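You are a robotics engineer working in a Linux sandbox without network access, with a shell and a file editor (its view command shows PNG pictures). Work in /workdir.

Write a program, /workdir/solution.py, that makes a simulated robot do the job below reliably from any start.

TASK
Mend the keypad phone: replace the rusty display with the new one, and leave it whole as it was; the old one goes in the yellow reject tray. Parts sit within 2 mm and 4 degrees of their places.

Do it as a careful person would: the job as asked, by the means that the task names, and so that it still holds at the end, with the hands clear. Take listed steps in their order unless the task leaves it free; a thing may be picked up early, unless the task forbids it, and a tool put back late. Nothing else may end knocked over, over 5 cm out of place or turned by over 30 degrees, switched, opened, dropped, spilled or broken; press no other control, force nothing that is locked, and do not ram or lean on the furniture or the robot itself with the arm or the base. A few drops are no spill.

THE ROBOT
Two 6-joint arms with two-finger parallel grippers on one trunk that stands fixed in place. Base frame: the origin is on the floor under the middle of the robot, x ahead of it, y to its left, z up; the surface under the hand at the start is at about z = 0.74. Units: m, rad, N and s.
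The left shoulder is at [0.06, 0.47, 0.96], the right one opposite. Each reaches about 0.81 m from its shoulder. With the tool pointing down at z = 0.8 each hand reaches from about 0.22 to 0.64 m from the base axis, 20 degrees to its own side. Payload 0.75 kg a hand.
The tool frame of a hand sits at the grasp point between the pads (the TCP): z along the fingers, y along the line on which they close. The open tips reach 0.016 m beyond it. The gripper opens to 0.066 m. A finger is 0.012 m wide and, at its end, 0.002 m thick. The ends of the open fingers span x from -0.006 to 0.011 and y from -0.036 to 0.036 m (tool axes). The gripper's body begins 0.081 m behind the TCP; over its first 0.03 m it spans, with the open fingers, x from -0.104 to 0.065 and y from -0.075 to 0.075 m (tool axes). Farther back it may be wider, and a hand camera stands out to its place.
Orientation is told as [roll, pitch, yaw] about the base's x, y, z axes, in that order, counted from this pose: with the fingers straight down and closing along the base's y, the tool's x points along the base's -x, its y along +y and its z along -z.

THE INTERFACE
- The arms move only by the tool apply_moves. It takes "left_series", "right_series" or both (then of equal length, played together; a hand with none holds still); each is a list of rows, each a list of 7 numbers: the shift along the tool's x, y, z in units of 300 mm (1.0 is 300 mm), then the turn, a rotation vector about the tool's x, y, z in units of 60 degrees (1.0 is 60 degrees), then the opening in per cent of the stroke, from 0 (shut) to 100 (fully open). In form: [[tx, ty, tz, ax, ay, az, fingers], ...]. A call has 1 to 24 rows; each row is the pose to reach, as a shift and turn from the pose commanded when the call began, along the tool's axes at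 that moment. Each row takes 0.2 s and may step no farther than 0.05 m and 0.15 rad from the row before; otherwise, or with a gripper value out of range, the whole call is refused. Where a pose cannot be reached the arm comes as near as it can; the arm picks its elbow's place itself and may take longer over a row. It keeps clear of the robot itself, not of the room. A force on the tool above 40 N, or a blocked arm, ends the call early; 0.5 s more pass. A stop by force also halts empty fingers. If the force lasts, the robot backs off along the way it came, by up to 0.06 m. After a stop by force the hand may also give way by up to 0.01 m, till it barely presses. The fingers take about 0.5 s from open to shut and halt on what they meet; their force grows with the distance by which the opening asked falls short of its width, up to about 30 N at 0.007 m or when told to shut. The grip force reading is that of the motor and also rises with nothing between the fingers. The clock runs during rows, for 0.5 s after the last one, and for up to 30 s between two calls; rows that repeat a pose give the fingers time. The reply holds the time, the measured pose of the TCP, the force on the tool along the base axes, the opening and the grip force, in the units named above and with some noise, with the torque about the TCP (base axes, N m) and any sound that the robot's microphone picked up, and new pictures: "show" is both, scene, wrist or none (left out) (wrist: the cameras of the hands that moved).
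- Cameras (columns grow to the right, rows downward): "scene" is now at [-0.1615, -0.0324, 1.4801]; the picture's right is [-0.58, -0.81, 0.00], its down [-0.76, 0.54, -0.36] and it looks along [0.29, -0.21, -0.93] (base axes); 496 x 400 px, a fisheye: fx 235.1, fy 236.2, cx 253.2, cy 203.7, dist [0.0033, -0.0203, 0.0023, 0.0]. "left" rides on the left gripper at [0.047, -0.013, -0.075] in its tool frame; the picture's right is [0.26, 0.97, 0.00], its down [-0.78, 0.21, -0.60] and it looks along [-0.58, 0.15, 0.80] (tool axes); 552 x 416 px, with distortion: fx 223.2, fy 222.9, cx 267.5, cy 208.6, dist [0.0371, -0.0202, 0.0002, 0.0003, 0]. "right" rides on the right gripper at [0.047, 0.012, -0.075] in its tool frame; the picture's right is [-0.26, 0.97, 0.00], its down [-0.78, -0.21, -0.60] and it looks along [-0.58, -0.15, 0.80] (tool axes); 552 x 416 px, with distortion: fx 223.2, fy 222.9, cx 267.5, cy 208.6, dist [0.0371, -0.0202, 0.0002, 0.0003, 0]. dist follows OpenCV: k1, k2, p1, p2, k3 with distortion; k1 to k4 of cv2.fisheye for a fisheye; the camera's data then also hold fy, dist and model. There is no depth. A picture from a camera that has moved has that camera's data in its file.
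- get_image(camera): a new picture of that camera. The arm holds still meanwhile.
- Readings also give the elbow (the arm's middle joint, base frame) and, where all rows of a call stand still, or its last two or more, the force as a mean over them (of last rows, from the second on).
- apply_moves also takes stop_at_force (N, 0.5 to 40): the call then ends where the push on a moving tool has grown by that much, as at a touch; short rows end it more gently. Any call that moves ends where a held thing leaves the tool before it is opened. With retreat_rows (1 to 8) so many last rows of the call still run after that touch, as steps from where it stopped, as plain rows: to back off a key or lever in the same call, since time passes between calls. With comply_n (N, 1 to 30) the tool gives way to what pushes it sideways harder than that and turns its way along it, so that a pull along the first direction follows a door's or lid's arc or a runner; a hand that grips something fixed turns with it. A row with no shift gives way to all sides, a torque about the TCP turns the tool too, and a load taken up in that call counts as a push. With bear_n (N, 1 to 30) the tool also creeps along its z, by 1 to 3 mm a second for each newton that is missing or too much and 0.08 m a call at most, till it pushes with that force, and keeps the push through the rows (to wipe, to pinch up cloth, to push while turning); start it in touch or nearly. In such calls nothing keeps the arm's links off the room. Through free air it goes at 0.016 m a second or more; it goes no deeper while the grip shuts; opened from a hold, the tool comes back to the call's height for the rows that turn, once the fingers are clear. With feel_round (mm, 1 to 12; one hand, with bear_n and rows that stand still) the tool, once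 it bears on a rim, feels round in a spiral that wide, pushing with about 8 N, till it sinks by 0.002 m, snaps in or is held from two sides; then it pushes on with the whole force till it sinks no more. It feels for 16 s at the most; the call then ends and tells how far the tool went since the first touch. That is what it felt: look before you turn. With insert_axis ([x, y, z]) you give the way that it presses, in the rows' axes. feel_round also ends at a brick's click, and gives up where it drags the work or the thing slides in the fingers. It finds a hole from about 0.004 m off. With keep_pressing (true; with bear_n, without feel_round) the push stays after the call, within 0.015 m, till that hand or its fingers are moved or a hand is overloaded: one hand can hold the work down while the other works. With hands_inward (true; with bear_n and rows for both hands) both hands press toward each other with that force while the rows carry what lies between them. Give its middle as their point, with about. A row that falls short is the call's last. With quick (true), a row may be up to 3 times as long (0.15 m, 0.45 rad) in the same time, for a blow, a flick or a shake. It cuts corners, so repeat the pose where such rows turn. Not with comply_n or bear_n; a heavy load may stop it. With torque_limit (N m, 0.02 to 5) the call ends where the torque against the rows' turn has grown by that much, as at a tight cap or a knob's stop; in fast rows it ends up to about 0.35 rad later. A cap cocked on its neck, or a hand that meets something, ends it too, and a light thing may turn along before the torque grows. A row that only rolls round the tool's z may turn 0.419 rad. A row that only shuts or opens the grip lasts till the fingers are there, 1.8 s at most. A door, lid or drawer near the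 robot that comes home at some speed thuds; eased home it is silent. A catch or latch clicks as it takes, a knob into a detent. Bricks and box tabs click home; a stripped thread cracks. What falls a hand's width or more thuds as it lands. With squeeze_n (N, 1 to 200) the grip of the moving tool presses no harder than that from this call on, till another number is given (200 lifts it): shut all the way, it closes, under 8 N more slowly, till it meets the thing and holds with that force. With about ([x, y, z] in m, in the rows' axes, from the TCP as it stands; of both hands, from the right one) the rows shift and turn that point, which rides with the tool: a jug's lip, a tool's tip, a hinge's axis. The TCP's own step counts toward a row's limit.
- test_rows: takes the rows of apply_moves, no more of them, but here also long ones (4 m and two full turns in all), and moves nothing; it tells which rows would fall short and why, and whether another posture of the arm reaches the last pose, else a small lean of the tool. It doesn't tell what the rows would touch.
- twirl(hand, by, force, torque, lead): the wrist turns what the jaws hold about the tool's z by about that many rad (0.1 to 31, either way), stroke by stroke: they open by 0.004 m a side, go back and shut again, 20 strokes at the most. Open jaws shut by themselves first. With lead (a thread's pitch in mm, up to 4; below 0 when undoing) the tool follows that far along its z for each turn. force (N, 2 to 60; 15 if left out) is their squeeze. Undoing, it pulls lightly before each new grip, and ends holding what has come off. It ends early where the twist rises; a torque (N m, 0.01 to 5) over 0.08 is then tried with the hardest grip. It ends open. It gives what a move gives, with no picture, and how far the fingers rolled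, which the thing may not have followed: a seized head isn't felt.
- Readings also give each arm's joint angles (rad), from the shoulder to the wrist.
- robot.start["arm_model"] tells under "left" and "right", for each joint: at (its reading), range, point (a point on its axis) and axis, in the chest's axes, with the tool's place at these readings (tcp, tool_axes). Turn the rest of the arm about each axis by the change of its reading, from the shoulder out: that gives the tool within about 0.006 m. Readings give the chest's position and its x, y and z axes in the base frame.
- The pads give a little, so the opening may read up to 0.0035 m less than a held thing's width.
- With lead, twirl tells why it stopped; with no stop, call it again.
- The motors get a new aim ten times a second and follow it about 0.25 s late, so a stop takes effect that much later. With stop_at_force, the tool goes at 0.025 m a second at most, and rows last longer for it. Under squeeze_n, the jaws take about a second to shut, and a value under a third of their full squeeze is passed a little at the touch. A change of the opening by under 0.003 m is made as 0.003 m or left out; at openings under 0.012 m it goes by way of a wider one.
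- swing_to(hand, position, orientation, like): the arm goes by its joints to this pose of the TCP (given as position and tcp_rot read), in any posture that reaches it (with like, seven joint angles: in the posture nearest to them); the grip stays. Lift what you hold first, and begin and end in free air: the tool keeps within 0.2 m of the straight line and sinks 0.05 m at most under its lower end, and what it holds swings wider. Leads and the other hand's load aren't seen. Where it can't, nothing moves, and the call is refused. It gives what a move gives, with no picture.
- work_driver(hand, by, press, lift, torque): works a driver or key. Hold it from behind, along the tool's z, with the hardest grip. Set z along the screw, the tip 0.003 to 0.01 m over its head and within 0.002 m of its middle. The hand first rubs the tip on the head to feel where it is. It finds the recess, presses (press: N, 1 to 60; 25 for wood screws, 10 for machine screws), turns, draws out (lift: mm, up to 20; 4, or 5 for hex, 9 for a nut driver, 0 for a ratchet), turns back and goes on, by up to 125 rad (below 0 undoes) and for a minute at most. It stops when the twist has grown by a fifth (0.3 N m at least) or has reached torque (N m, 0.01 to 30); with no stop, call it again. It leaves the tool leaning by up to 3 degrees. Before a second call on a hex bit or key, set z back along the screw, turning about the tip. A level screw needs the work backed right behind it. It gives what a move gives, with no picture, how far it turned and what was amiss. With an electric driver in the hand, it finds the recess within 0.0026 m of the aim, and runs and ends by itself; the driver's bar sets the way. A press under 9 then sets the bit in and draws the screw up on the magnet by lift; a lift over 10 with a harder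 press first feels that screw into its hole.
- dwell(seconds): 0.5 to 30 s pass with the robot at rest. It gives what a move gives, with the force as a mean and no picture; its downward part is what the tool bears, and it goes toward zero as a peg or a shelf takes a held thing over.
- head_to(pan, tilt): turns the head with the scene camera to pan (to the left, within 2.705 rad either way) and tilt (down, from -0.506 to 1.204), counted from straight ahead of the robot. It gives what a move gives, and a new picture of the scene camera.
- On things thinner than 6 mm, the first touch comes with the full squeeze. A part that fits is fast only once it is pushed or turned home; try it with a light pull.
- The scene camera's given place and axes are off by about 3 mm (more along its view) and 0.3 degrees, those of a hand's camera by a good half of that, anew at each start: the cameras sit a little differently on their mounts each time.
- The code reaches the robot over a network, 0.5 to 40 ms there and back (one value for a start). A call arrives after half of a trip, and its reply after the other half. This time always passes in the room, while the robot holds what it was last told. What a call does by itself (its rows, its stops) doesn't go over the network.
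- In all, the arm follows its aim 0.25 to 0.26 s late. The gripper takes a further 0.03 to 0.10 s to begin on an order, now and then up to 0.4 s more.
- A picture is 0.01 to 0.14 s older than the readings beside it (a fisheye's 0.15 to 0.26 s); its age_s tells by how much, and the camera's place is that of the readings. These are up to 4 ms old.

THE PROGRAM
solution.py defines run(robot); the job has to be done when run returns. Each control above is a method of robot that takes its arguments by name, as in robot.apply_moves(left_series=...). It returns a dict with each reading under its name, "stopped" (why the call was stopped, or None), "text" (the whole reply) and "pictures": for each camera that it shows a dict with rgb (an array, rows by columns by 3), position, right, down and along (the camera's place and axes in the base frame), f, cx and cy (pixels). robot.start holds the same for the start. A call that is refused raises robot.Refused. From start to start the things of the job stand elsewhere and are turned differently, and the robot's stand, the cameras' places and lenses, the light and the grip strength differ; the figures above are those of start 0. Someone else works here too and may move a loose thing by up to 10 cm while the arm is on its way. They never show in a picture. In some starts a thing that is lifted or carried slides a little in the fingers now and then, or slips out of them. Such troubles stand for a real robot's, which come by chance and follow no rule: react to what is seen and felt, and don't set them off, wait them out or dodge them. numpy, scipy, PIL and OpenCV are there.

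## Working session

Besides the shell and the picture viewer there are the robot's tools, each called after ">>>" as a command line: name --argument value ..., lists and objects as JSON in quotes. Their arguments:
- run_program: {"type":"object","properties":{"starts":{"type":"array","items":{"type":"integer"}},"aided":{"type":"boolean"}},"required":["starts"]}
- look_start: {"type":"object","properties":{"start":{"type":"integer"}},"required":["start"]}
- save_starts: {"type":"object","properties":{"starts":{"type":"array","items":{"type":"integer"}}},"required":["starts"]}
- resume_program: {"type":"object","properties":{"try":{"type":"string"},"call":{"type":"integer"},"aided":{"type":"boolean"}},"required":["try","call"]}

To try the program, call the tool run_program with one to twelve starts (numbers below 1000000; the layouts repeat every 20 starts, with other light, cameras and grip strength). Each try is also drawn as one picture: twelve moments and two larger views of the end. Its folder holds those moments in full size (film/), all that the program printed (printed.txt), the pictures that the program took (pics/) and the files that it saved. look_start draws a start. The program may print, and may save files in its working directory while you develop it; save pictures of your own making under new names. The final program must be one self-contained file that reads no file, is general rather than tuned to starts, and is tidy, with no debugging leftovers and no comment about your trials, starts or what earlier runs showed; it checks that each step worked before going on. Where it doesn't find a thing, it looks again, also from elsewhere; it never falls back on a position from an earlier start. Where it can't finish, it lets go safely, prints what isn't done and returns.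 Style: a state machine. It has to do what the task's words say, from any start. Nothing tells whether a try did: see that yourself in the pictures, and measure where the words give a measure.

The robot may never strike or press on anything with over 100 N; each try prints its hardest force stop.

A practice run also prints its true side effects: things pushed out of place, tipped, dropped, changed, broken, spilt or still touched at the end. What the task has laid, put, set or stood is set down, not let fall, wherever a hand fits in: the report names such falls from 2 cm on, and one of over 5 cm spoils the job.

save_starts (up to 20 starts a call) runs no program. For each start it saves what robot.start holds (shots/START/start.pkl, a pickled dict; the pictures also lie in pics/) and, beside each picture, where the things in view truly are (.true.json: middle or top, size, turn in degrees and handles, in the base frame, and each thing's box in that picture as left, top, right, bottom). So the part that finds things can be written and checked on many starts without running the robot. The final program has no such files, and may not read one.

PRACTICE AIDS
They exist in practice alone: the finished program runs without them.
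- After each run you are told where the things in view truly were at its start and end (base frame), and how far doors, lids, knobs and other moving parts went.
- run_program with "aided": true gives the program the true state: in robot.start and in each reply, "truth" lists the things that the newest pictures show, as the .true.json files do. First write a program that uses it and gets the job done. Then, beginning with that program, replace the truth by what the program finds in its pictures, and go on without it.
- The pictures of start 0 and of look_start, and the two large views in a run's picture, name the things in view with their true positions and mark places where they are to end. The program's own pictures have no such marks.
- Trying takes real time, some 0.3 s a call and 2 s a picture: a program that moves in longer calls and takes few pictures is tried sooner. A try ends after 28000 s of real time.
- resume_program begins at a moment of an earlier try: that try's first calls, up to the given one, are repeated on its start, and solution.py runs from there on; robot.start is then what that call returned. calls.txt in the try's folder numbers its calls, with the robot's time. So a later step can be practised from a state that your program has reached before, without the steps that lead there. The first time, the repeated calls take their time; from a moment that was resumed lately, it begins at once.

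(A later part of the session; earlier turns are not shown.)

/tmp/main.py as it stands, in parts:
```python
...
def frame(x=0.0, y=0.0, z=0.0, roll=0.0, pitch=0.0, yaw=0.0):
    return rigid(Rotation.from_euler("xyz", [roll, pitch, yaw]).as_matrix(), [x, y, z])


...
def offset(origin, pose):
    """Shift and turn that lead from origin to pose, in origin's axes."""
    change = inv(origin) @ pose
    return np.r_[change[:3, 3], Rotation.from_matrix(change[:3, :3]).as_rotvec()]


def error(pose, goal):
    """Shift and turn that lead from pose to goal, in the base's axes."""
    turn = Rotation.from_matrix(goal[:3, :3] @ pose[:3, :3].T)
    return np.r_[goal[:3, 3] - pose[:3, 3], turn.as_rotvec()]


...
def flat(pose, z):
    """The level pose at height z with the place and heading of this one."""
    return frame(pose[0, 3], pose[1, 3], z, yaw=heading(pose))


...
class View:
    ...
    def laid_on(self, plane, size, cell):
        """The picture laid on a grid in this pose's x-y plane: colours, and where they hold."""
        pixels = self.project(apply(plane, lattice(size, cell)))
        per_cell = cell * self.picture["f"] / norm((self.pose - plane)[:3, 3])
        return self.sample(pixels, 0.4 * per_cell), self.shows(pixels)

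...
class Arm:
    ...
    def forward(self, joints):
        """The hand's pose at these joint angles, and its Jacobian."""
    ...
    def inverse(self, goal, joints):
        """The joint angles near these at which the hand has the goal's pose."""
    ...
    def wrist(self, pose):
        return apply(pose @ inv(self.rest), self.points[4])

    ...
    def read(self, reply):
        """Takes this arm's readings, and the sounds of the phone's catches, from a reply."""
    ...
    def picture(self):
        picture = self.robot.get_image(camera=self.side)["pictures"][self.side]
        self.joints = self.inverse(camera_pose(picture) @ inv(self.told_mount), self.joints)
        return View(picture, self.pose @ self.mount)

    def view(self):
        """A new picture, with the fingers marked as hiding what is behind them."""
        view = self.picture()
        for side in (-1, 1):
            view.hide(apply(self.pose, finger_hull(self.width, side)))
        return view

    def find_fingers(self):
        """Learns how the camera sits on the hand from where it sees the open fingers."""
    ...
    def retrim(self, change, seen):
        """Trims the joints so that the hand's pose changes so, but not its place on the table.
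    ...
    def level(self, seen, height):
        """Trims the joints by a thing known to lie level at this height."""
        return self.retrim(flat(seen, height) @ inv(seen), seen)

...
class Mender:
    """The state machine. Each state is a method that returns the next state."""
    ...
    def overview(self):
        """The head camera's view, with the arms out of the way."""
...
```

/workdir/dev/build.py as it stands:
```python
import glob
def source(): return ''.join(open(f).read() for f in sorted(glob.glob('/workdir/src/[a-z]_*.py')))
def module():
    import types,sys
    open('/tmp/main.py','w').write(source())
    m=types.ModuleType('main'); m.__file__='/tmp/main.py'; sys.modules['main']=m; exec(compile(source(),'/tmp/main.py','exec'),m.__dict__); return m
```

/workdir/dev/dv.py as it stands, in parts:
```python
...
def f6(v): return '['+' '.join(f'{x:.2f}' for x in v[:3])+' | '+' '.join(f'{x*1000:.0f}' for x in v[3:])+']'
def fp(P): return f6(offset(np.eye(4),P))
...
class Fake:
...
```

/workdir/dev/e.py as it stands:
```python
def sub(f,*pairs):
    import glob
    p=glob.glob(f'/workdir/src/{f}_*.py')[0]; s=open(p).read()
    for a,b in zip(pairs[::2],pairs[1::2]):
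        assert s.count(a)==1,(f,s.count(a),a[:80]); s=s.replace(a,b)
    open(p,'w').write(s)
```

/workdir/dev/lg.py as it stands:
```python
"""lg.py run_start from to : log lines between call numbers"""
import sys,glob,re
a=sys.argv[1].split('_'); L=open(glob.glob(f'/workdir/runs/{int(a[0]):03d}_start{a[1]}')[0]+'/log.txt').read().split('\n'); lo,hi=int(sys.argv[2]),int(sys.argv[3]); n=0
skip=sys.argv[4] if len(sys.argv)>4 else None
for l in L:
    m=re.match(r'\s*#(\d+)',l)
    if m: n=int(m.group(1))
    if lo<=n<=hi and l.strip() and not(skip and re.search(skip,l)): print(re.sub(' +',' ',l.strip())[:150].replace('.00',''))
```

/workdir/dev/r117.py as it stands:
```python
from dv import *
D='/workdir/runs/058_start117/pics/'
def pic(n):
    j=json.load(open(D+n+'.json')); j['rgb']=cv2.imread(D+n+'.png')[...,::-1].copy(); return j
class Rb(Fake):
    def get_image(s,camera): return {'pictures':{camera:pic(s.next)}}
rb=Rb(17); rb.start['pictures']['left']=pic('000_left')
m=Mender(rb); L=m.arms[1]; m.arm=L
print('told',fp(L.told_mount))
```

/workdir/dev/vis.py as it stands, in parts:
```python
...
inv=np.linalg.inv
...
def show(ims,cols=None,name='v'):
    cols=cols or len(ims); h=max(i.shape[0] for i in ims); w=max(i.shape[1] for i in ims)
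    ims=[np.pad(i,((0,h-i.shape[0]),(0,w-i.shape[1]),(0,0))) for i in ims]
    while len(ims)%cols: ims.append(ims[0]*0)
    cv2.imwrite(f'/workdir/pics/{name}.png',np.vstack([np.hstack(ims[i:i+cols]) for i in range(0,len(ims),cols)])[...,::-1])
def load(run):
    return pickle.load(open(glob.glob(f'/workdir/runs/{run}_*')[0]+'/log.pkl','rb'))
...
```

```bash
cd /workdir/dev; python3 - <<'E'
exec(open('r117.py').read())
rb0=Fake(17); L0=Arm(rb0,'left',[]); L.told_mount=L.mount=L0.told_mount
rb.next='003_left'; L.find_fingers()
ims=[]
for n in ('190','193','196','239','243','245','248','259','265','271','281','302'):
    rb.next=n+'_left'; v=L.view(); print(n,'hand',fp(L.pose),'stretch',round(norm(L.wrist(L.pose)-L.points[1])),L.joints)
    im=v.picture['rgb'].copy(); cv2.putText(im,n,(4,14),0,.5,(255,255,0),1,cv2.LINE_AA); ims.append(cv2.resize(im,None,fx=.7,fy=.7,interpolation=cv2.INTER_AREA))
show(ims[:8],4)
E
sed -n 176,232p ../runs/058_start117/calls.txt | awk '{printf "%s:%s ", $1, substr($4,1,5)}'
```

```text
told [25.42 -10.96 34.21 | 1626 2114 698]
190 hand [331.13 130.63 823.96 | 4 -4 90] stretch 444 [ 0.89  0.45  1.69 -0.01  0.99  0.99]
193 hand [430.04 -42.89 810.39 | -65 -245 -528] stretch 590 [ 0.98  1.05  0.66 -0.12  1.22  0.48]
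196 hand [379.76 14.59 808.10 | -72 -240 -532] stretch 514 [ 1.    0.71  1.31 -0.13  0.9   0.53]
239 hand [264.17 65.42 779.94 | -63 -22 -165] stretch 443 [1.09 0.55 1.7  0.02 0.82 0.91]
243 hand [303.36 6.96 781.74 | -63 -17 -44] stretch 512 [1.07 0.75 1.32 0.02 1.01 1.02]
245 hand [283.32 26.84 787.14 | -63 -13 -51] stretch 486 [1.09 0.66 1.47 0.02 0.95 1.02]
248 hand [306.90 13.20 770.07 | 2 4 -62] stretch 523 [1.07 0.8  1.26 0.   1.09 1.  ]
259 hand [301.68 20.02 740.56 | 1 7 -51] stretch 513 [1.07 0.83 1.32 0.01 1.   1.02]
265 hand [316.07 182.59 778.60 | -50 -26 -175] stretch 378 [0.83 0.4  1.99 0.03 0.7  0.63]
271 hand [275.89 63.81 779.53 | -66 -7 -160] stretch 451 [1.06 0.57 1.66 0.04 0.85 0.87]
281 hand [292.35 184.79 805.61 | -55 -33 -171] stretch 362 [0.87 0.29 2.06 0.02 0.73 0.68]
302 hand [232.13 123.29 778.11 | -58 -26 -275] stretch 377 [1.1  0.4  1.99 0.02 0.69 0.81]
176:apply 177:get_i 178:apply 179:apply 180:get_i 181:apply 182:get_i 183:apply 184:get_i 185:apply 186:get_i 187:apply 188:get_i 189:apply 190:apply 191:apply 192:apply 193:get_i 194:apply 195:apply 196:apply 197:apply 198:apply 199:apply 200:apply 201:apply 202:apply 203:apply 204:get_i 205:apply 206:swing 207:apply 208:apply 209:get_i 210:apply 211:apply 212:apply 213:get_i 214:apply 215:get_i 216:apply 217:apply 218:get_i 219:apply 220:get_i 221:apply 222:get_i 223:apply 224:get_i 225:apply 226:get_i 227:apply 228:get_i 229:apply 230:apply 231:apply 232:apply 
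```

View /workdir/pics/v.png

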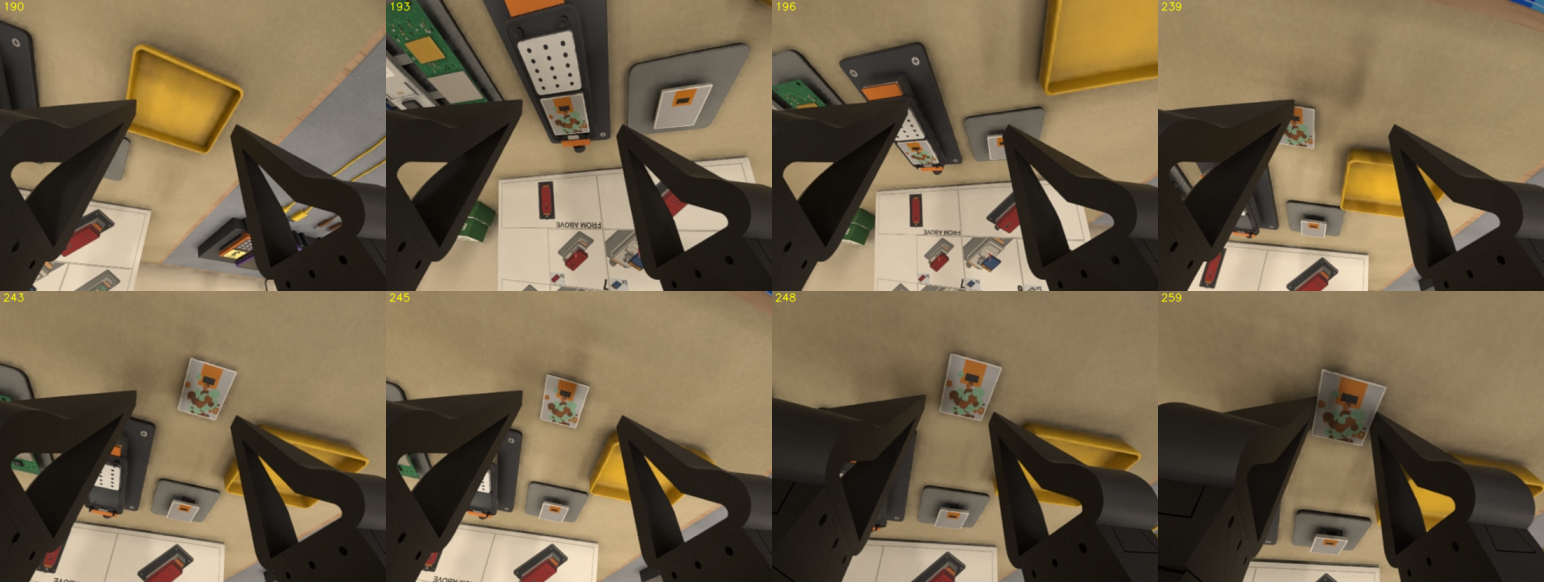

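```bash
cd /workdir/dev; cat > trimtest.py <<'E'
from dv import *
for j,name in (([0.98,1.05,0.66,-0.12,1.22,0.48],'stretched'),([0.89,0.45,1.69,-0.01,0.99,0.99],'bent')):
  for tilt in (-.08,-.04,.04,.08):
    L=Arm(Fake(17),'left',[]); L.joints=np.array(j); h=L.pose
    seen=frame(h[0,3]+25,h[1,3]-15,769,tilt*.8,tilt*.6)
    r=L.level(seen,769); t=L.trim.copy(); d=[]
    for g in (frame(355,130,780),frame(273,62,790),frame(420,0,780,pitch=-.2)):
        q=L.inverse(g,L.joints); d.append(norm((L.forward(q+t)[0]-g)[:3,3]))
    print(name,tilt,'trim',(t*1000).round(),'seen',f6(offset(flat(seen,769),r)),'shift elsewhere',np.round(d))
E
python3 trimtest.py; python3 - <<'E'
from e import sub
sub('d','''        """Trims the joints so that the hand's pose changes so, but not its place on the table.

        Gives the pose that a thing just seen has then.
        """
        hand = self.pose
        true = change @ hand
        true[:2, 3] = hand[:2, 3]
        self.trim = self.inverse(true, self.joints + self.trim) - self.joints
        return true @ inv(hand) @ seen
''','''        """Trims the joints so that the hand turns and rises so; gives a seen thing's pose then.

        The hand keeps the place that its readings tell, as far as small trims allow.
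        """
        hand = self.pose
        if norm(error(hand, change @ hand)[3:]) > 0.2:
            return seen
        true = change @ hand
        true[:2, 3] = self.forward(self.joints)[0][:2, 3]
        for _ in range(4):
            pose, jacobian = self.forward(self.joints + self.trim)
            jacobian, miss = jacobian / TRIM_COST[:, None], error(pose, true) / TRIM_COST
            self.trim += solve(jacobian.T @ jacobian + np.eye(6), jacobian.T @ miss - self.trim)
        return self.pose @ inv(hand) @ seen
''',
'''        return self.retrim(frame(yaw=yaw if abs(yaw) < 0.2 else 0), seen)
''','''        return self.retrim(frame(yaw=yaw), seen)
''',
'''CUBE = ''','''# Errors of a pose that count as much as one rad of the joints' trim.
TRIM_COST = np.array([75, 75, 0.5, 0.002, 0.002, 0.002])
CUBE = ''')
E
echo; python3 trimtest.py
```

```text
stretched -0.08 trim [  -1.  259. -534.   12.  352.  -41.] seen [-1.80 2.47 0.00 | -0 -0 0] shift elsewhere [73. 70. 17.]
stretched -0.04 trim [  -1.   70. -147.    6.  117.  -15.] seen [-0.90 1.21 0.00 | 0 -0 0] shift elsewhere [20. 19.  5.]
stretched 0.04 trim [  1. -51. 111.  -8. -99.  15.] seen [0.88 -1.16 -0.00 | 0 -0 0] shift elsewhere [15. 14.  4.]
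stretched 0.08 trim [   2.  -92.  203.  -17. -189.   31.] seen [1.75 -2.26 0.00 | -0 -0 0] shift elsewhere [26. 25.  7.]
bent -0.08 trim [  1.  46. -85.  -3. 119.   3.] seen [-2.82 3.82 0.00 | -0 0 -0] shift elsewhere [1. 1. 9.]
bent -0.04 trim [  1.  22. -42.  -1.  60.   1.] seen [-1.40 1.88 0.00 | -0 -0 -0] shift elsewhere [0. 1. 5.]
bent 0.04 trim [ -1. -21.  42.   1. -61.  -1.] seen [1.39 -1.83 0.00 | 0 0 0] shift elsewhere [0. 1. 4.]
bent 0.08 trim [  -1.  -41.   83.    3. -122.   -1.] seen [2.76 -3.60 0.00 | 0 0 -0] shift elsewhere [1. 1. 8.]

stretched -0.08 trim [ -1.  26. -67.   8. 120. -15.] seen [-9.14 13.31 -0.00 | -0 -0 -0] shift elsewhere [ 7.  7. 12.]
stretched -0.04 trim [ -1.  13. -35.   5.  61.  -8.] seen [-4.44 6.44 -0.00 | -0 -0 -0] shift elsewhere [3. 3. 6.]
stretched 0.04 trim [  1. -14.  39.  -6. -64.  10.] seen [4.15 -5.96 0.00 | 0 0 0] shift elsewhere [3. 3. 5.]
stretched 0.08 trim [   1.  -30.   81.  -13. -129.   22.] seen [8.00 -11.39 0.00 | 0 0 0] shift elsewhere [5. 6. 9.]
bent -0.08 trim [  1.  35. -67.  -3. 111.   3.] seen [-5.12 6.78 -0.00 | -0 -0 -0] shift elsewhere [ 4.  5. 11.]
bent -0.04 trim [  1.  17. -33.  -1.  56.   1.] seen [-2.54 3.34 -0.00 | -0 -0 -0] shift elsewhere [2. 2. 5.]
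bent 0.04 trim [ -1. -16.  34.   1. -57.  -1.] seen [2.48 -3.22 0.00 | 0 0 0] shift elsewhere [2. 2. 5.]
bent 0.08 trim [  -1.  -32.   67.    3. -115.   -1.] seen [4.91 -6.33 0.00 | 0 0 0] shift elsewhere [ 4.  4. 10.]
```

>>> run_program --starts '[197,217,237,202,203,206,207,208,209,213,215,219]' --aided true

```text
start 197: the program ran to its end; ended at 580 s after 605 calls; force stops 0; side effects: none; picture: runs/060_start197/film.png
truly, at the start (base frame, m): new display middle [0.474, 0.046, 0.757], turned -89.0 degrees; front shell middle [0.435, -0.06, 0.771], turned -90.0 degrees; battery cover middle [0.435, -0.06, 0.778], turned -90.0 degrees; rejects top [0.355, 0.13, 0.744], turned -87.0 degrees; yellow reject tray middle [0.355, 0.13, 0.751], turned -87.0 degrees; parts board middle [0.405, -0.26, 0.747], turned -90.0 degrees; parts board middle [0.474, 0.046, 0.747], turned -88.0 degrees; leaflet middle [0.701, -0.035, 0.873], turned -84.0 degrees
truly, at the end (base frame, m): new display middle [0.456, -0.06, 0.771], turned -90.0 degrees; phone board middle [0.435, -0.06, 0.775], turned -90.0 degrees; front shell middle [0.435, -0.06, 0.771], turned -90.0 degrees; battery cover middle [0.435, -0.06, 0.778], turned -90.0 degrees; rusty display middle [0.355, 0.13, 0.746], turned -87.0 degrees; rejects top [0.355, 0.131, 0.744], turned -87.0 degrees; yellow lead middle [0.339, 0.425, 0.742]; parts board middle [0.405, -0.26, 0.747], turned -90.0 degrees; yellow wide plug middle [0.481, 0.446, 0.744], turned -90.0 degrees; yellow reject tray middle [0.355, 0.131, 0.751], turned -87.0 degrees; orange keypad phone middle [0.596, 0.378, 0.772], turned -90.0 degrees; purple phone middle [0.617, 0.466, 0.772], turned -90.0 degrees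; green phone middle [0.614, 0.554, 0.772], turned -90.0 degrees

start 217: the program ran to its end; ended at 784 s after 916 calls; force stops 0; side effects: none; picture: runs/060_start217/film.png
truly, at the start (base frame, m): new display middle [0.474, 0.046, 0.757], turned -89.0 degrees; front shell middle [0.435, -0.06, 0.771], turned -90.0 degrees; battery cover middle [0.435, -0.06, 0.778], turned -90.0 degrees; rejects top [0.355, 0.13, 0.744], turned -87.0 degrees; yellow reject tray middle [0.355, 0.13, 0.751], turned -87.0 degrees; parts board middle [0.474, 0.046, 0.747], turned -88.0 degrees; parts board middle [0.405, -0.26, 0.747], turned -90.0 degrees
truly, at the end (base frame, m): new display middle [0.456, -0.06, 0.771], turned -90.0 degrees; front shell middle [0.435, -0.06, 0.771], turned -90.0 degrees; battery cover middle [0.435, -0.06, 0.778], turned -89.0 degrees; rusty display middle [0.354, 0.129, 0.746], turned -88.0 degrees; rejects top [0.355, 0.133, 0.744], turned -87.0 degrees; yellow lead middle [0.339, 0.425, 0.742]; parts board middle [0.405, -0.26, 0.747], turned -90.0 degrees; yellow small plug middle [0.481, 0.404, 0.744], turned -90.0 degrees; yellow wide plug middle [0.48, 0.446, 0.744], turned -90.0 degrees; brown pin plug middle [0.485, 0.522, 0.744], turned -90.0 degrees; yellow reject tray middle [0.355, 0.133, 0.751], turned -87.0 degrees; orange keypad phone middle [0.596, 0.378, 0.772], turned -90.0 degrees; purple phone middle [0.617, 0.466, 0.772], turned -90.0 degrees; green phone middle [0.614, 0.554, 0.772], turned -90.0 degrees

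start 237: the program ran to its end; ended at 566 s after 594 calls; force stops 0; side effects: none; picture: runs/060_start237/film.png
truly, at the start (base frame, m): new display middle [0.474, 0.046, 0.757], turned -89.0 degrees; front shell middle [0.435, -0.06, 0.771], turned -90.0 degrees; battery cover middle [0.435, -0.06, 0.778], turned -90.0 degrees; rejects top [0.355, 0.13, 0.744], turned -87.0 degrees; yellow reject tray middle [0.355, 0.13, 0.751], turned -87.0 degrees; parts board middle [0.405, -0.26, 0.747], turned -90.0 degrees; parts board middle [0.474, 0.046, 0.747], turned -88.0 degrees; yellow lead middle [0.339, 0.425, 0.742]; leaflet middle [0.701, -0.035, 0.873], turned -84.0 degrees
truly, at the end (base frame, m): new display middle [0.456, -0.06, 0.771], turned -90.0 degrees; front shell middle [0.435, -0.06, 0.771], turned -90.0 degrees; battery cover middle [0.435, -0.06, 0.778], turned -90.0 degrees; rusty display middle [0.355, 0.128, 0.746], turned -87.0 degrees; rejects top [0.355, 0.13, 0.744], turned -87.0 degrees; yellow lead middle [0.339, 0.425, 0.742]; parts board middle [0.405, -0.26, 0.747], turned -90.0 degrees; yellow wide plug middle [0.481, 0.446, 0.744], turned -90.0 degrees; brown pin plug middle [0.485, 0.522, 0.744], turned -90.0 degrees; orange keypad phone middle [0.596, 0.378, 0.772], turned -90.0 degrees; yellow reject tray middle [0.355, 0.13, 0.751], turned -87.0 degrees; purple phone middle [0.617, 0.466, 0.772], turned -90.0 degrees; green phone middle [0.614, 0.554, 0.772], turned -90.0 degrees

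start 202: the program ran to its end; ended at 712 s after 423 calls; force stops 0; side effects: none; picture: runs/060_start202/film.png
truly, at the start (base frame, m): new display middle [0.479, 0.135, 0.757], turned -94.0 degrees; front shell middle [0.385, -0.06, 0.771], turned -90.0 degrees; battery cover middle [0.385, -0.06, 0.778], turned -90.0 degrees; rejects top [0.305, 0.13, 0.744], turned -87.0 degrees; parts board middle [0.355, -0.26, 0.747], turned -90.0 degrees; yellow reject tray middle [0.305, 0.13, 0.751], turned -87.0 degrees; parts board middle [0.479, 0.135, 0.747], turned -93.0 degrees; yellow lead middle [0.289, 0.425, 0.742]; yellow small plug middle [0.431, 0.404, 0.744], turned -90.0 degrees; leaflet middle [0.672, 0.061, 0.873], turned -91.0 degrees; orange keypad phone middle [0.546, 0.378, 0.772], turned -90.0 degrees; yellow wide plug middle [0.43, 0.446, 0.744], turned -90.0 degrees
truly, at the end (base frame, m): new display middle [0.19, 0.066, 0.742], turned -115.0 degrees; phone board middle [0.355, -0.164, 0.757], turned -90.0 degrees; blue battery middle [0.355, -0.281, 0.758], turned -90.0 degrees; front shell middle [0.385, -0.06, 0.771], turned -90.0 degrees; inner chassis middle [0.355, -0.225, 0.76], turned -90.0 degrees; battery cover middle [0.354, -0.343, 0.763], turned -90.0 degrees; rusty display middle [0.307, 0.13, 0.746], turned -87.0 degrees; rejects top [0.305, 0.13, 0.744], turned -87.0 degrees; yellow lead middle [0.289, 0.425, 0.742]; parts board middle [0.355, -0.26, 0.747], turned -90.0 degrees; orange keypad phone middle [0.546, 0.378, 0.772], turned -90.0 degrees; purple phone middle [0.567, 0.466, 0.772], turned -90.0 degrees; yellow reject tray middle [0.305, 0.13, 0.751], turned -87.0 degrees; green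 phone middle [0.564, 0.554, 0.772], turned -90.0 degrees; parts board middle [0.479, 0.135, 0.747], turned -93.0 degrees

start 203: the program ran to its end; ended at 484 s after 506 calls; force stops 0; side effects: none; picture: runs/060_start203/film.png
truly, at the start (base frame, m): new display middle [0.445, 0.033, 0.757], turned -121.0 degrees; front shell middle [0.385, -0.16, 0.771], turned -90.0 degrees; battery cover middle [0.385, -0.16, 0.778], turned -90.0 degrees; rejects top [0.305, 0.03, 0.744], turned -87.0 degrees; yellow reject tray middle [0.305, 0.03, 0.751], turned -87.0 degrees; parts board middle [0.445, 0.033, 0.747], turned -120.0 degrees; parts board middle [0.355, -0.36, 0.747], turned -90.0 degrees; leaflet middle [0.66, -0.118, 0.873], turned -83.0 degrees; yellow small plug middle [0.431, 0.304, 0.744], turned -90.0 degrees; orange keypad phone middle [0.546, 0.278, 0.772], turned -90.0 degrees; yellow lead middle [0.289, 0.325, 0.742]; yellow wide plug middle [0.43, 0.346, 0.744], turned -90.0 degrees
truly, at the end (base frame, m): new display middle [0.406, -0.16, 0.771], turned -90.0 degrees; phone board middle [0.385, -0.16, 0.775], turned -90.0 degrees; front shell middle [0.385, -0.16, 0.771], turned -90.0 degrees; battery cover middle [0.385, -0.16, 0.778], turned -90.0 degrees; rusty display middle [0.305, 0.031, 0.746], turned -87.0 degrees; rejects top [0.305, 0.03, 0.744], turned -87.0 degrees; parts board middle [0.355, -0.36, 0.747], turned -90.0 degrees; yellow lead middle [0.289, 0.325, 0.742]; yellow wide plug middle [0.43, 0.346, 0.744], turned -90.0 degrees; purple phone middle [0.567, 0.366, 0.772], turned -90.0 degrees; green phone middle [0.564, 0.454, 0.772], turned -90.0 degrees; orange keypad phone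 middle [0.546, 0.278, 0.772], turned -90.0 degrees; yellow reject tray middle [0.305, 0.03, 0.751], turned -87.0 degrees

start 206: the program ran to its end; ended at 530 s after 564 calls; force stops 0; side effects: none; picture: runs/060_start206/film.png
truly, at the start (base frame, m): new display middle [0.429, 0.104, 0.757], turned -92.0 degrees; front shell middle [0.385, -0.11, 0.771], turned -90.0 degrees; battery cover middle [0.385, -0.11, 0.778], turned -90.0 degrees; rejects top [0.305, 0.08, 0.744], turned -87.0 degrees; yellow reject tray middle [0.305, 0.08, 0.751], turned -87.0 degrees; parts board middle [0.429, 0.104, 0.747], turned -91.0 degrees; parts board middle [0.355, -0.31, 0.747], turned -90.0 degrees; leaflet middle [0.612, -0.177, 0.873], turned -89.0 degrees; yellow small plug middle [0.431, 0.354, 0.744], turned -90.0 degrees; yellow lead middle [0.289, 0.375, 0.742]; orange keypad phone middle [0.546, 0.328, 0.772], turned -90.0 degrees; yellow wide plug middle [0.43, 0.396, 0.744], turned -90.0 degrees
truly, at the end (base frame, m): new display middle [0.406, -0.11, 0.771], turned -90.0 degrees; front shell middle [0.385, -0.11, 0.771], turned -90.0 degrees; battery cover middle [0.385, -0.11, 0.778], turned -90.0 degrees; rusty display middle [0.307, 0.081, 0.746], turned -41.0 degrees; rejects top [0.307, 0.078, 0.744], turned -87.0 degrees; yellow lead middle [0.289, 0.375, 0.742]; parts board middle [0.355, -0.31, 0.747], turned -90.0 degrees; yellow wide plug middle [0.43, 0.396, 0.744], turned -90.0 degrees; orange keypad phone middle [0.546, 0.328, 0.772], turned -90.0 degrees; purple phone middle [0.567, 0.416, 0.772], turned -90.0 degrees; green phone middle [0.564, 0.504, 0.772], turned -90.0 degrees; yellow reject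 tray middle [0.307, 0.078, 0.751], turned -87.0 degrees; parts board middle [0.429, 0.104, 0.747], turned -91.0 degrees; leaflet middle [0.612, -0.177, 0.873], turned -89.0 degrees

start 207: the program ran to its end; ended at 507 s after 536 calls; force stops 0; side effects: none; picture: runs/060_start207/film.png
truly, at the start (base frame, m): new display middle [0.426, 0.137, 0.757], turned -100.0 degrees; front shell middle [0.435, -0.11, 0.771], turned -90.0 degrees; battery cover middle [0.435, -0.11, 0.778], turned -90.0 degrees; rejects top [0.374, 0.009, 0.744], turned -84.0 degrees; parts board middle [0.405, -0.31, 0.747], turned -90.0 degrees; yellow reject tray middle [0.374, 0.009, 0.751], turned -84.0 degrees; leaflet middle [0.661, -0.188, 0.873], turned -89.0 degrees; parts board middle [0.426, 0.137, 0.747], turned -99.0 degrees
truly, at the end (base frame, m): new display middle [0.456, -0.11, 0.771], turned -90.0 degrees; front shell middle [0.435, -0.11, 0.771], turned -90.0 degrees; inner chassis middle [0.435, -0.11, 0.777], turned -90.0 degrees; battery cover middle [0.435, -0.11, 0.778], turned -90.0 degrees; rusty display middle [0.374, 0.01, 0.746], turned -83.0 degrees; rejects top [0.374, 0.009, 0.744], turned -84.0 degrees; yellow lead middle [0.339, 0.375, 0.742]; parts board middle [0.405, -0.31, 0.747], turned -90.0 degrees; orange keypad phone middle [0.596, 0.328, 0.772], turned -90.0 degrees; parts board middle [0.426, 0.137, 0.747], turned -99.0 degrees; purple phone middle [0.617, 0.416, 0.772], turned -90.0 degrees; green phone middle [0.614, 0.504, 0.772], turned -90.0 degrees; leaflet middle [0.661, -0.188, 0.873], turned -89.0 degrees

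start 208: the program ran to its end; ended at 592 s after 606 calls; force stops 0; side effects: none; picture: runs/060_start208/film.png
truly, at the start (base frame, m): new display middle [0.524, 0.05, 0.757], turned -76.0 degrees; front shell middle [0.435, -0.06, 0.771], turned -90.0 degrees; battery cover middle [0.435, -0.06, 0.778], turned -90.0 degrees; rejects top [0.355, 0.13, 0.744], turned -87.0 degrees; yellow reject tray middle [0.355, 0.13, 0.751], turned -87.0 degrees; parts board middle [0.405, -0.26, 0.747], turned -90.0 degrees; parts board middle [0.524, 0.05, 0.747], turned -75.0 degrees; yellow lead middle [0.339, 0.425, 0.742]; leaflet middle [0.709, 0.039, 0.873], turned -88.0 degrees; orange keypad phone middle [0.596, 0.378, 0.772], turned -90.0 degrees; yellow wide plug middle [0.48, 0.446, 0.744], turned -90.0 degrees
truly, at the end (base frame, m): new display middle [0.456, -0.06, 0.771], turned -90.0 degrees; front shell middle [0.435, -0.06, 0.771], turned -90.0 degrees; battery cover middle [0.435, -0.06, 0.778], turned -90.0 degrees; rusty display middle [0.354, 0.13, 0.746], turned -87.0 degrees; rejects top [0.355, 0.129, 0.744], turned -87.0 degrees; yellow lead middle [0.339, 0.425, 0.742]; yellow wide plug middle [0.48, 0.446, 0.744], turned -90.0 degrees; parts board middle [0.405, -0.26, 0.747], turned -90.0 degrees; orange keypad phone middle [0.596, 0.378, 0.772], turned -90.0 degrees; yellow reject tray middle [0.355, 0.129, 0.751], turned -87.0 degrees; purple phone middle [0.617, 0.466, 0.772], turned -90.0 degrees; green phone middle [0.614, 0.554, 0.772], turned -90.0 degrees

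start 209: the program ran to its end; ended at 485 s after 540 calls; force stops 0; side effects: none; picture: runs/060_start209/film.png
truly, at the start (base frame, m): new display middle [0.493, 0.017, 0.757], turned -75.0 degrees; front shell middle [0.435, -0.21, 0.771], turned -90.0 degrees; battery cover middle [0.435, -0.21, 0.778], turned -90.0 degrees; rejects top [0.355, -0.02, 0.744], turned -87.0 degrees; parts board middle [0.405, -0.41, 0.747], turned -90.0 degrees; leaflet middle [0.673, -0.197, 0.873], turned -91.0 degrees; yellow reject tray middle [0.355, -0.02, 0.751], turned -87.0 degrees; parts board middle [0.493, 0.017, 0.747], turned -74.0 degrees; yellow lead middle [0.339, 0.275, 0.742]; yellow wide plug middle [0.48, 0.296, 0.744], turned -90.0 degrees
truly, at the end (base frame, m): new display middle [0.456, -0.21, 0.771], turned -90.0 degrees; front shell middle [0.435, -0.21, 0.771], turned -90.0 degrees; battery cover middle [0.435, -0.21, 0.778], turned -90.0 degrees; rusty display middle [0.356, -0.018, 0.746], turned -87.0 degrees; rejects top [0.355, -0.02, 0.744], turned -87.0 degrees; parts board middle [0.405, -0.41, 0.747], turned -90.0 degrees; yellow lead middle [0.339, 0.275, 0.742]; brown pin plug middle [0.485, 0.372, 0.744], turned -90.0 degrees; yellow wide plug middle [0.48, 0.296, 0.744], turned -90.0 degrees; yellow small plug middle [0.481, 0.254, 0.744], turned -90.0 degrees; green phone middle [0.614, 0.404, 0.772], turned -90.0 degrees; purple phone middle [0.617, 0.316, 0.772], turned -90.0 degrees; orange keypad phone middle [0.596, 0.228, 0.772], turned -90.0 degrees; leaflet middle [0.673, -0.197, 0.873], turned -91.0 degrees; yellow reject tray middle [0.355, -0.02, 0.751], turned -87.0 degrees

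start 213: the program ran to its end; ended at 587 s after 609 calls; force stops 0; side effects: none; picture: runs/060_start213/film.png
truly, at the start (base frame, m): new display middle [0.422, 0.195, 0.757], turned -125.0 degrees; front shell middle [0.435, -0.06, 0.771], turned -90.0 degrees; battery cover middle [0.435, -0.06, 0.778], turned -90.0 degrees; rejects top [0.372, 0.066, 0.744], turned 6.0 degrees; parts board middle [0.405, -0.26, 0.747], turned -90.0 degrees; yellow reject tray middle [0.372, 0.066, 0.751], turned 6.0 degrees; parts board middle [0.422, 0.195, 0.747], turned -124.0 degrees
truly, at the end (base frame, m): new display middle [0.456, -0.06, 0.771], turned -90.0 degrees; phone board middle [0.435, -0.06, 0.775], turned -90.0 degrees; front shell middle [0.435, -0.06, 0.771], turned -90.0 degrees; battery cover middle [0.435, -0.06, 0.778], turned -90.0 degrees; rusty display middle [0.373, 0.063, 0.746], turned -174.0 degrees; rejects top [0.372, 0.066, 0.744], turned 6.0 degrees; yellow lead middle [0.339, 0.425, 0.742]; parts board middle [0.405, -0.26, 0.747], turned -90.0 degrees; parts board middle [0.422, 0.195, 0.747], turned -124.0 degrees; orange keypad phone middle [0.596, 0.378, 0.772], turned -90.0 degrees; purple phone middle [0.617, 0.466, 0.772], turned -90.0 degrees; green phone middle [0.614, 0.554, 0.772], turned -90.0 degrees; yellow reject tray middle [0.372, 0.066, 0.751], turned 6.0 degrees

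start 215: the program ran to its end; ended at 496 s after 509 calls; force stops 0; side effects: none; picture: runs/060_start215/film.png
truly, at the start (base frame, m): new display middle [0.476, 0.085, 0.757], turned -76.0 degrees; front shell middle [0.385, -0.11, 0.771], turned -90.0 degrees; battery cover middle [0.385, -0.11, 0.778], turned -90.0 degrees; rejects top [0.305, 0.08, 0.744], turned -87.0 degrees; yellow reject tray middle [0.305, 0.08, 0.751], turned -87.0 degrees; parts board middle [0.476, 0.085, 0.747], turned -75.0 degrees; yellow small plug middle [0.431, 0.354, 0.744], turned -90.0 degrees; orange keypad phone middle [0.546, 0.328, 0.772], turned -90.0 degrees; yellow lead middle [0.289, 0.375, 0.742]; parts board middle [0.355, -0.31, 0.747], turned -90.0 degrees; leaflet middle [0.694, -0.094, 0.873], turned -85.0 degrees; yellow wide plug middle [0.43, 0.396, 0.744], turned -90.0 degrees
truly, at the end (base frame, m): new display middle [0.406, -0.11, 0.771], turned -90.0 degrees; front shell middle [0.385, -0.11, 0.771], turned -90.0 degrees; battery cover middle [0.385, -0.11, 0.778], turned -91.0 degrees; rusty display middle [0.306, 0.083, 0.746], turned -64.0 degrees; rejects top [0.305, 0.08, 0.744], turned -87.0 degrees; yellow lead middle [0.289, 0.375, 0.742]; parts board middle [0.355, -0.31, 0.747], turned -90.0 degrees; yellow wide plug middle [0.43, 0.396, 0.744], turned -90.0 degrees; orange keypad phone middle [0.546, 0.328, 0.772], turned -90.0 degrees; purple phone middle [0.567, 0.416, 0.772], turned -90.0 degrees; green phone middle [0.564, 0.504, 0.772], turned -90.0 degrees; yellow reject tray middle [0.305, 0.08, 0.751], turned -87.0 degrees; parts board middle [0.476, 0.085, 0.747], turned -75.0 degrees

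start 219: the program ran to its end; ended at 536 s after 571 calls; force stops 0; side effects: none; picture: runs/060_start219/film.png
truly, at the start (base frame, m): new display middle [0.478, 0.092, 0.757], turned -130.0 degrees; front shell middle [0.385, -0.11, 0.771], turned -90.0 degrees; battery cover middle [0.385, -0.11, 0.778], turned -90.0 degrees; rejects top [0.305, 0.08, 0.744], turned -87.0 degrees; yellow reject tray middle [0.305, 0.08, 0.751], turned -87.0 degrees; parts board middle [0.478, 0.092, 0.747], turned -129.0 degrees; parts board middle [0.355, -0.31, 0.747], turned -90.0 degrees; yellow small plug middle [0.431, 0.354, 0.744], turned -90.0 degrees; yellow lead middle [0.289, 0.375, 0.742]; orange keypad phone middle [0.546, 0.328, 0.772], turned -90.0 degrees; yellow wide plug middle [0.431, 0.396, 0.744], turned -90.0 degrees; leaflet middle [0.688, -0.135, 0.873], turned -84.0 degrees
truly, at the end (base frame, m): new display middle [0.406, -0.11, 0.771], turned -90.0 degrees; front shell middle [0.385, -0.11, 0.771], turned -90.0 degrees; battery cover middle [0.385, -0.11, 0.778], turned -90.0 degrees; rusty display middle [0.305, 0.081, 0.746], turned -18.0 degrees; rejects top [0.305, 0.08, 0.744], turned -87.0 degrees; yellow lead middle [0.289, 0.375, 0.742]; parts board middle [0.355, -0.31, 0.747], turned -90.0 degrees; orange keypad phone middle [0.546, 0.328, 0.772], turned -90.0 degrees; purple phone middle [0.567, 0.416, 0.772], turned -90.0 degrees; green phone middle [0.564, 0.504, 0.772], turned -90.0 degrees; yellow reject tray middle [0.305, 0.08, 0.751], turned -87.0 degrees; parts board middle [0.478, 0.092, 0.747], turned -129.0 degrees
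```

```bash
cd /workdir; python3 dev/sm.py 60 | cut -c1-330; python3 dev/lg.py 60_202 255 345 '^\s*(move|steer|open|seen|--)' | cut -c1-150 | uniq | head -70
```

```text
060_197  cov:L bat:L cha:L boa:L rus:LL new:LIg boa:Ig cha:IgP bat:Ig cov:IgP END#602 
060_202  cov:L bat:L cha:L boa:L rus:LL new:L<lost sight of new display>#265<no arm reaches>#341<no arm reaches>#351<no arm reaches>#361<no arm reaches>#371<no arm reaches>#381<no arm reaches>#391<no arm reaches>#401<no arm reaches>#411<no arm reaches>#421 END#421 !!!!!
060_203  cov:L bat:L cha:L boa:L rus:L new:LIg boa:Ig cha:IgP bat:Ig cov:IgP END#503 
060_206  cov:L bat:L cha:L boa:L rus:L new:LIg boa:Ig cha:IgP bat:Ig cov:IgP END#561 
060_207  cov:L bat:L cha:L boa:L rus:L new:LIg boa:Ig cha:IgP bat:Ig cov:IgP END#533 
060_208  cov:L bat:L cha:L boa:L rus:LL new:LIg boa:Ig cha:IgP bat:Ig cov:IgP END#603 
060_209  cov:L bat:L cha:L boa:L rus:L new:Igg boa:Ig cha:IgP bat:Ig cov:IgP END#537 
060_213  cov:L bat:L cha:L boa:L rus:LL new:LIg boa:Ig cha:IgP bat:Ig cov:IgP END#606 
060_215  cov:L bat:L cha:L boa:L rus:L new:LIg boa:Ig cha:IgP bat:Ig cov:IgP END#506 
060_217  cov:L bat:L cha:L boa:L rus:LL new:LIg boa:Iggg cha:IgPIgP bat:ILIg cov:IgP END#913 
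060_219  cov:L bat:L cha:L boa:L rus:L new:LIg boa:Ig cha:IgP bat:Ig cov:IgP END#568 
060_237  cov:L bat:L cha:L boa:L rus:LL new:LIg boa:Ig cha:IgP bat:Ig cov:IgP END#591 
#256 new display ok 1/187/0.9 n6 [275.95 22.17 738.58 | -6 1 0] T[276 25] z740 y0 t0
#256 == pick new display > jig
#262 new display ok 1/187/0.9 n6 [272.81 23.18 740.63 | 0 6 -27] T[267 29] z740 y0 t0
plan right 0 [407.30 -65.25 769 | -0 0 -24]
#265 new display NO 0/187/0.0 n1 [272.81 23.17 740.63 | 0 6 -27] T[190 66] z740 y-25 t0
#265 new display NO 0/0 n0 T[190 66] z740 y-25 t0
PRINT new display to jig: lost sight of the new display
#265 == recover new display > jig
#268 == look new display > jig
#270 new display NO 0/0 n0 T[190 66] z740 y-25 t0
#275 new display NO 0/0 n0 T[190 66] z740 y-25 t0
#277 new display^ NO 0.71/52/0.6 n1 [277.34 92.49 769.20 | -13 -34 1635] T[190 66] z740 y-25 t0
#280 new display NO 1/53/0.8 n2 [190.32 61.59 739.11 | -10 57 -436] T[190 66] z740 y-25 t0
#285 new display NO 0/0 n0 T[190 66] z740 y-25 t0
#289 new display NO 0/0 n0 T[190 66] z740 y-25 t0
#295 new display NO 0/0 n0 T[190 66] z740 y-25 t0
#301 new display NO 0/0 n0
#303 new display NO 0/0 n0
#307 new display NO 0/0 n0
#309 new display NO 0/0 n0
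#313 new display NO 0/0 n0
#317 new display NO 0/0 n0
#321 new display^ NO 0.71/48/0.5 n2 [325.44 163.21 754.99 | 19 -23 64]
#325 new display NO 0/0 n0
#327 new display NO 0/0 n0 T[190 66] z740 y-25 t0
#331 new display ok 1/93/0.9 n2 [189.98 61.79 739.41 | 7 52 -427] T[190 66] z740 y-25 t0
#336 new display ok 1/187/0.9 n5 [190.92 63.30 738.37 | -3 4 -429] T[190 66] z740 y-25 t0
#336 == salvage new display > jig
grasps 0
pushes 0
#337 == pick new display > jig
PRINT new display to jig: no arm reaches
#341 == recover new display > jig
#341 == look new display > jig
```

```bash
cd /workdir/dev; cat plans.py; python3 plans.py 2>&1 | cut -c1-200
```

```text
from dv import *
import os,time
for n in range(20):
    d=next(iter(glob.glob(f'/workdir/runs/053_start{100+n}')+glob.glob(f'/workdir/runs/04[34]_start{60+n}'))); T={}
    for f in glob.glob(f'/workdir/shots/{n%20}/pics/*.true.json'):
        J=json.load(open(f)); J=J if isinstance(J,list) else next(v for v in J.values() if isinstance(v,list))
        T.update({t['name']:(1000*np.array(t['centre']),np.radians(t['yaw']+90)) for t in J if 'centre' in t and 'yaw' in t})
    f=[f for f in sorted(glob.glob(d+'/pics/*scene.png')) if 150<int(os.path.basename(f)[:3])<262][-1]
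    j=json.load(open(f[:-3]+'json')); j['rgb']=cv2.imread(f)[...,::-1]
    r=Fake(n%20); r.get_image=lambda **k: dict(pictures=dict(scene=j)); m=Mender(r); m.jig.pose=frame(*T['battery cover'][0][:2],TABLE); m.jig.score=1
    m.inspect=lambda arm,*a: setattr(m,'arm',arm) or True; m.park=lambda a: None
    m.tray.pose=frame(*T['yellow reject tray'][0][:2],TABLE,yaw=wrapped(2*T['yellow reject tray'][1])/2); m.tray.score=1; out=[]; mv=m.moves; t=time.time()
    for k,src in ((4,m.jig.pose@m.parts[4].seat),(5,frame(*T['new display'][0][:2],755,yaw=T['new display'][1]))):
        m.moves=mv[k:]; m.part.pose=src
        for _ in range(3):
            g=m.plan(); out.append(f'{m.arm.side[0]}{-np.arcsin(g[0,2]):.2f}>'+(m.ground.name[:3] if m.ground else f'{m.goal[:2,3].round()}{heading(m.goal):.1f}')); m.part.pose=m.goal
            if m.ground: break
        out.append('|')
    print(n,m.jig.pose[:2,3].round(),*out,f'{time.time()-t:.1f}s')
0 [ 385. -110.] r0.10>rej | l0.10>[406. -12.]0.0 r-0.00>jig | 0.0s
1 [485. -60.] r0.15>[310.   0.]0.0 l-0.00>rej | l-0.00>[310.   0.]0.0 r0.15>jig | 0.1s
2 [385. -60.] r0.20>[394.  48.]0.5 l-0.00>rej | l-0.00>[346.  36.]0.0 r-0.00>jig | 0.2s
3 [ 385. -160.] r-0.00>rej | l0.20>[406. -48.]-1.0 r-0.00>jig | 0.2s
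4 [ 385. -110.] r0.10>rej | l-0.00>[406.   0.]0.0 r-0.00>jig | 0.0s
5 [ 385. -110.] r0.10>rej | l0.20>[430. -12.]0.0 r0.05>jig | 0.1s
6 [ 385. -110.] r0.10>rej | l-0.00>[406.   0.]0.0 r-0.00>jig | 0.0s
7 [ 435. -110.] r-0.00>rej | l-0.00>[274. -48.]0.0 r-0.00>jig | 0.0s
8 [435. -60.] r-0.00>[298.  12.]0.0 l-0.00>rej | l0.40>[298.  12.]0.0 r-0.00>jig | 1.9s
9 [ 435. -210.] r-0.00>rej | r0.40>jig | 1.9s
10 [ 385. -110.] r0.10>rej | l0.05>[394. -12.]0.0 r-0.00>jig | 0.0s
11 [ 385. -110.] r0.10>rej | l0.15>[358. -24.]0.0 r-0.00>jig | 0.0s
12 [ 385. -110.] r0.10>rej | l-0.00>[370. -12.]0.0 r-0.00>jig | 0.0s
13 [435. -60.] r-0.00>[298. -24.]0.0 l-0.00>rej | l-0.00>[298. -24.]0.0 r-0.00>jig | 0.1s
14 [ 385. -110.] r0.10>rej | l0.05>[382. -24.]0.0 r-0.00>jig | 0.0s
15 [ 385. -110.] r0.10>rej | l0.05>[394. -12.]0.0 r-0.00>jig | 0.0s
16 [ 385. -110.] r0.10>rej | l0.05>[382. -24.]0.0 r-0.00>jig | 0.0s
17 [435. -60.] r-0.00>[298.  12.]0.0 l-0.00>rej | l0.10>[298.  12.]0.0 r-0.00>jig | 0.1s
18 [ 385. -110.] r0.10>rej | r0.30>jig | 1.5s
19 [ 385. -110.] r0.10>rej | l0.15>[418. -12.]0.0 r-0.00>jig | 0.0s
```

```bash
cd /workdir; grep -h -E 'plan .* relay' runs/060_*/log.txt runs/059_*/log.txt | cut -c1-80; grep -E 'plan|level|square' runs/060_start202/log.txt | cut -c1-150 | head -20; cd dev; python3 - <<'E'
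from dv import *
fs=[f for f in sorted(glob.glob('/workdir/runs/060_start202/pics/*scene.png'))]; print([f[-13:] for f in fs])
f=[f for f in fs if int(f.split('/')[-1][:3])<270][-1]
j=json.load(open(f[:-3]+'json')); j['rgb']=cv2.imread(f)[...,::-1]
r=Fake(2); r.get_image=lambda **k: dict(pictures=dict(scene=j)); m=Mender(r); v=m.overview()
im=np.clip(v.laid_on(MAP,MAP_SIZE,MAP_CELL)[0],0,255).astype(np.uint8); im2=im.copy(); im2[~m.bare]=(255,0,0)
show([cv2.resize(x[::-1,::-1],None,fx=4,fy=4,interpolation=cv2.INTER_NEAREST) for x in (im,im2)],2)
E
```

```text
  plan right 0.00 relay [298.00 0.00 740.00 | 0 0 0]
  plan left 0.10 relay [298.00 0.00 740.00 | 0 0 0]
  plan right 0.20 relay [394.00 36.00 740.00 | 0 0 0]
  plan left 0.00 relay [274.00 24.00 740.00 | 0 0 0]
  plan left 0.15 relay [274.00 -84.00 740.00 | 0 0 0]
  plan left 0.05 relay [394.00 -12.00 740.00 | 0 0 0]
  plan left 0.20 relay [286.00 -84.00 740.00 | 0 0 0]
  plan right 0.00 relay [298.00 0.00 740.00 | 0 0 0]
  plan left 0.40 relay [298.00 0.00 740.00 | 0 0 0]
  plan right 0.00 relay [286.00 -24.00 740.00 | 0 0 0]
  plan left 0.00 relay [286.00 -24.00 740.00 | 0 0 0]
  plan left 0.10 relay [406.00 -12.00 740.00 | 0 0 0]
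  plan right 0.00 relay [298.00 0.00 740.00 | 0 0 0]
  plan left 0.10 relay [298.00 0.00 740.00 | 0 0 0]
  plan left 0.00 relay [406.00 0.00 740.00 | 0 0 0]
  plan right 0.00 relay [310.00 12.00 740.00 | 0 0 0]
  plan left 0.10 relay [310.00 12.00 740.00 | 0 0 0]
  plan right 0.00 relay [298.00 12.00 740.00 | 0 0 0]
  plan left 0.25 relay [298.00 12.00 740.00 | 0 0 0]
  plan left 0.10 relay [406.00 -12.00 740.00 | 0 0 0]
  level right [7.68 4.19 0.00 | 20 -64 -1] trim [ 16. -26.  53. -44. -79.  33.]
  square right [389.40 -65.51 769.93 | -12 2 -38] -> [388.99 -64.38 769.93 | -12 2 -22] trim [ 17. -25.  50. -43. -79.  17.]
  level right [-2.50 -1.09 -0.69 | -4 15 -0] trim [ 13. -19.  40. -33. -62.  10.]
  plan right 0.00  [352.28 -346.49 754.47 | -4 -1 -21]
  plan right 0.00  [354.12 -286.07 753.15 | -3 -1 -20]
  plan right 0.00  [354.37 -229.83 754.46 | -3 2 -20]
  plan right 0.00  [355.45 -170.82 754.39 | -2 -0 -21]
  level left [2.05 -3.39 0.00 | -27 -16 0] trim [ -1. -14.  25.   2. -43.  -2.]
  plan right 0.20 relay [394.00 36.00 740.00 | 0 0 0]
  square left [395.28 32.53 739.00 | -1 -59 5] -> [396.12 33.49 739.00 | -1 -59 27] trim [ -1. -16.  30.   2. -45.  20.]
  plan left 0.00  [311.43 126.00 744.00 | 0 0 37]
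  level left [-4.85 1.03 -0.00 | -7 48 -0] trim [-15.   0.  -2.  39.   4.  -6.]
  level left [0.12 -0.34 0.00 | -1 -1 0] trim [-15.   0.  -2.  39.   2.  -6.]
  plan left 0.00 relay [274.00 24.00 740.00 | 0 0 0]
  plan right 0.00  [407.30 -65.25 769.00 | -0 0 -24]
['000_scene.png', '005_scene.png', '016_scene.png', '167_scene.png', '177_scene.png', '251_scene.png', '257_scene.png', '330_scene.png', '383_scene.png', '384_scene.png', '393_scene.png', '394_scene.png', '403_scene.png', '404_scene.png', '413_scene.png', '414_scene.png', '423_scene.png', '424_scene.png', '433_scene.png', '434_scene.png', '443_scene.png', '444_scene.png', '453_scene.png', '454_scene.png', '463_scene.png', '464_scene.png']
```

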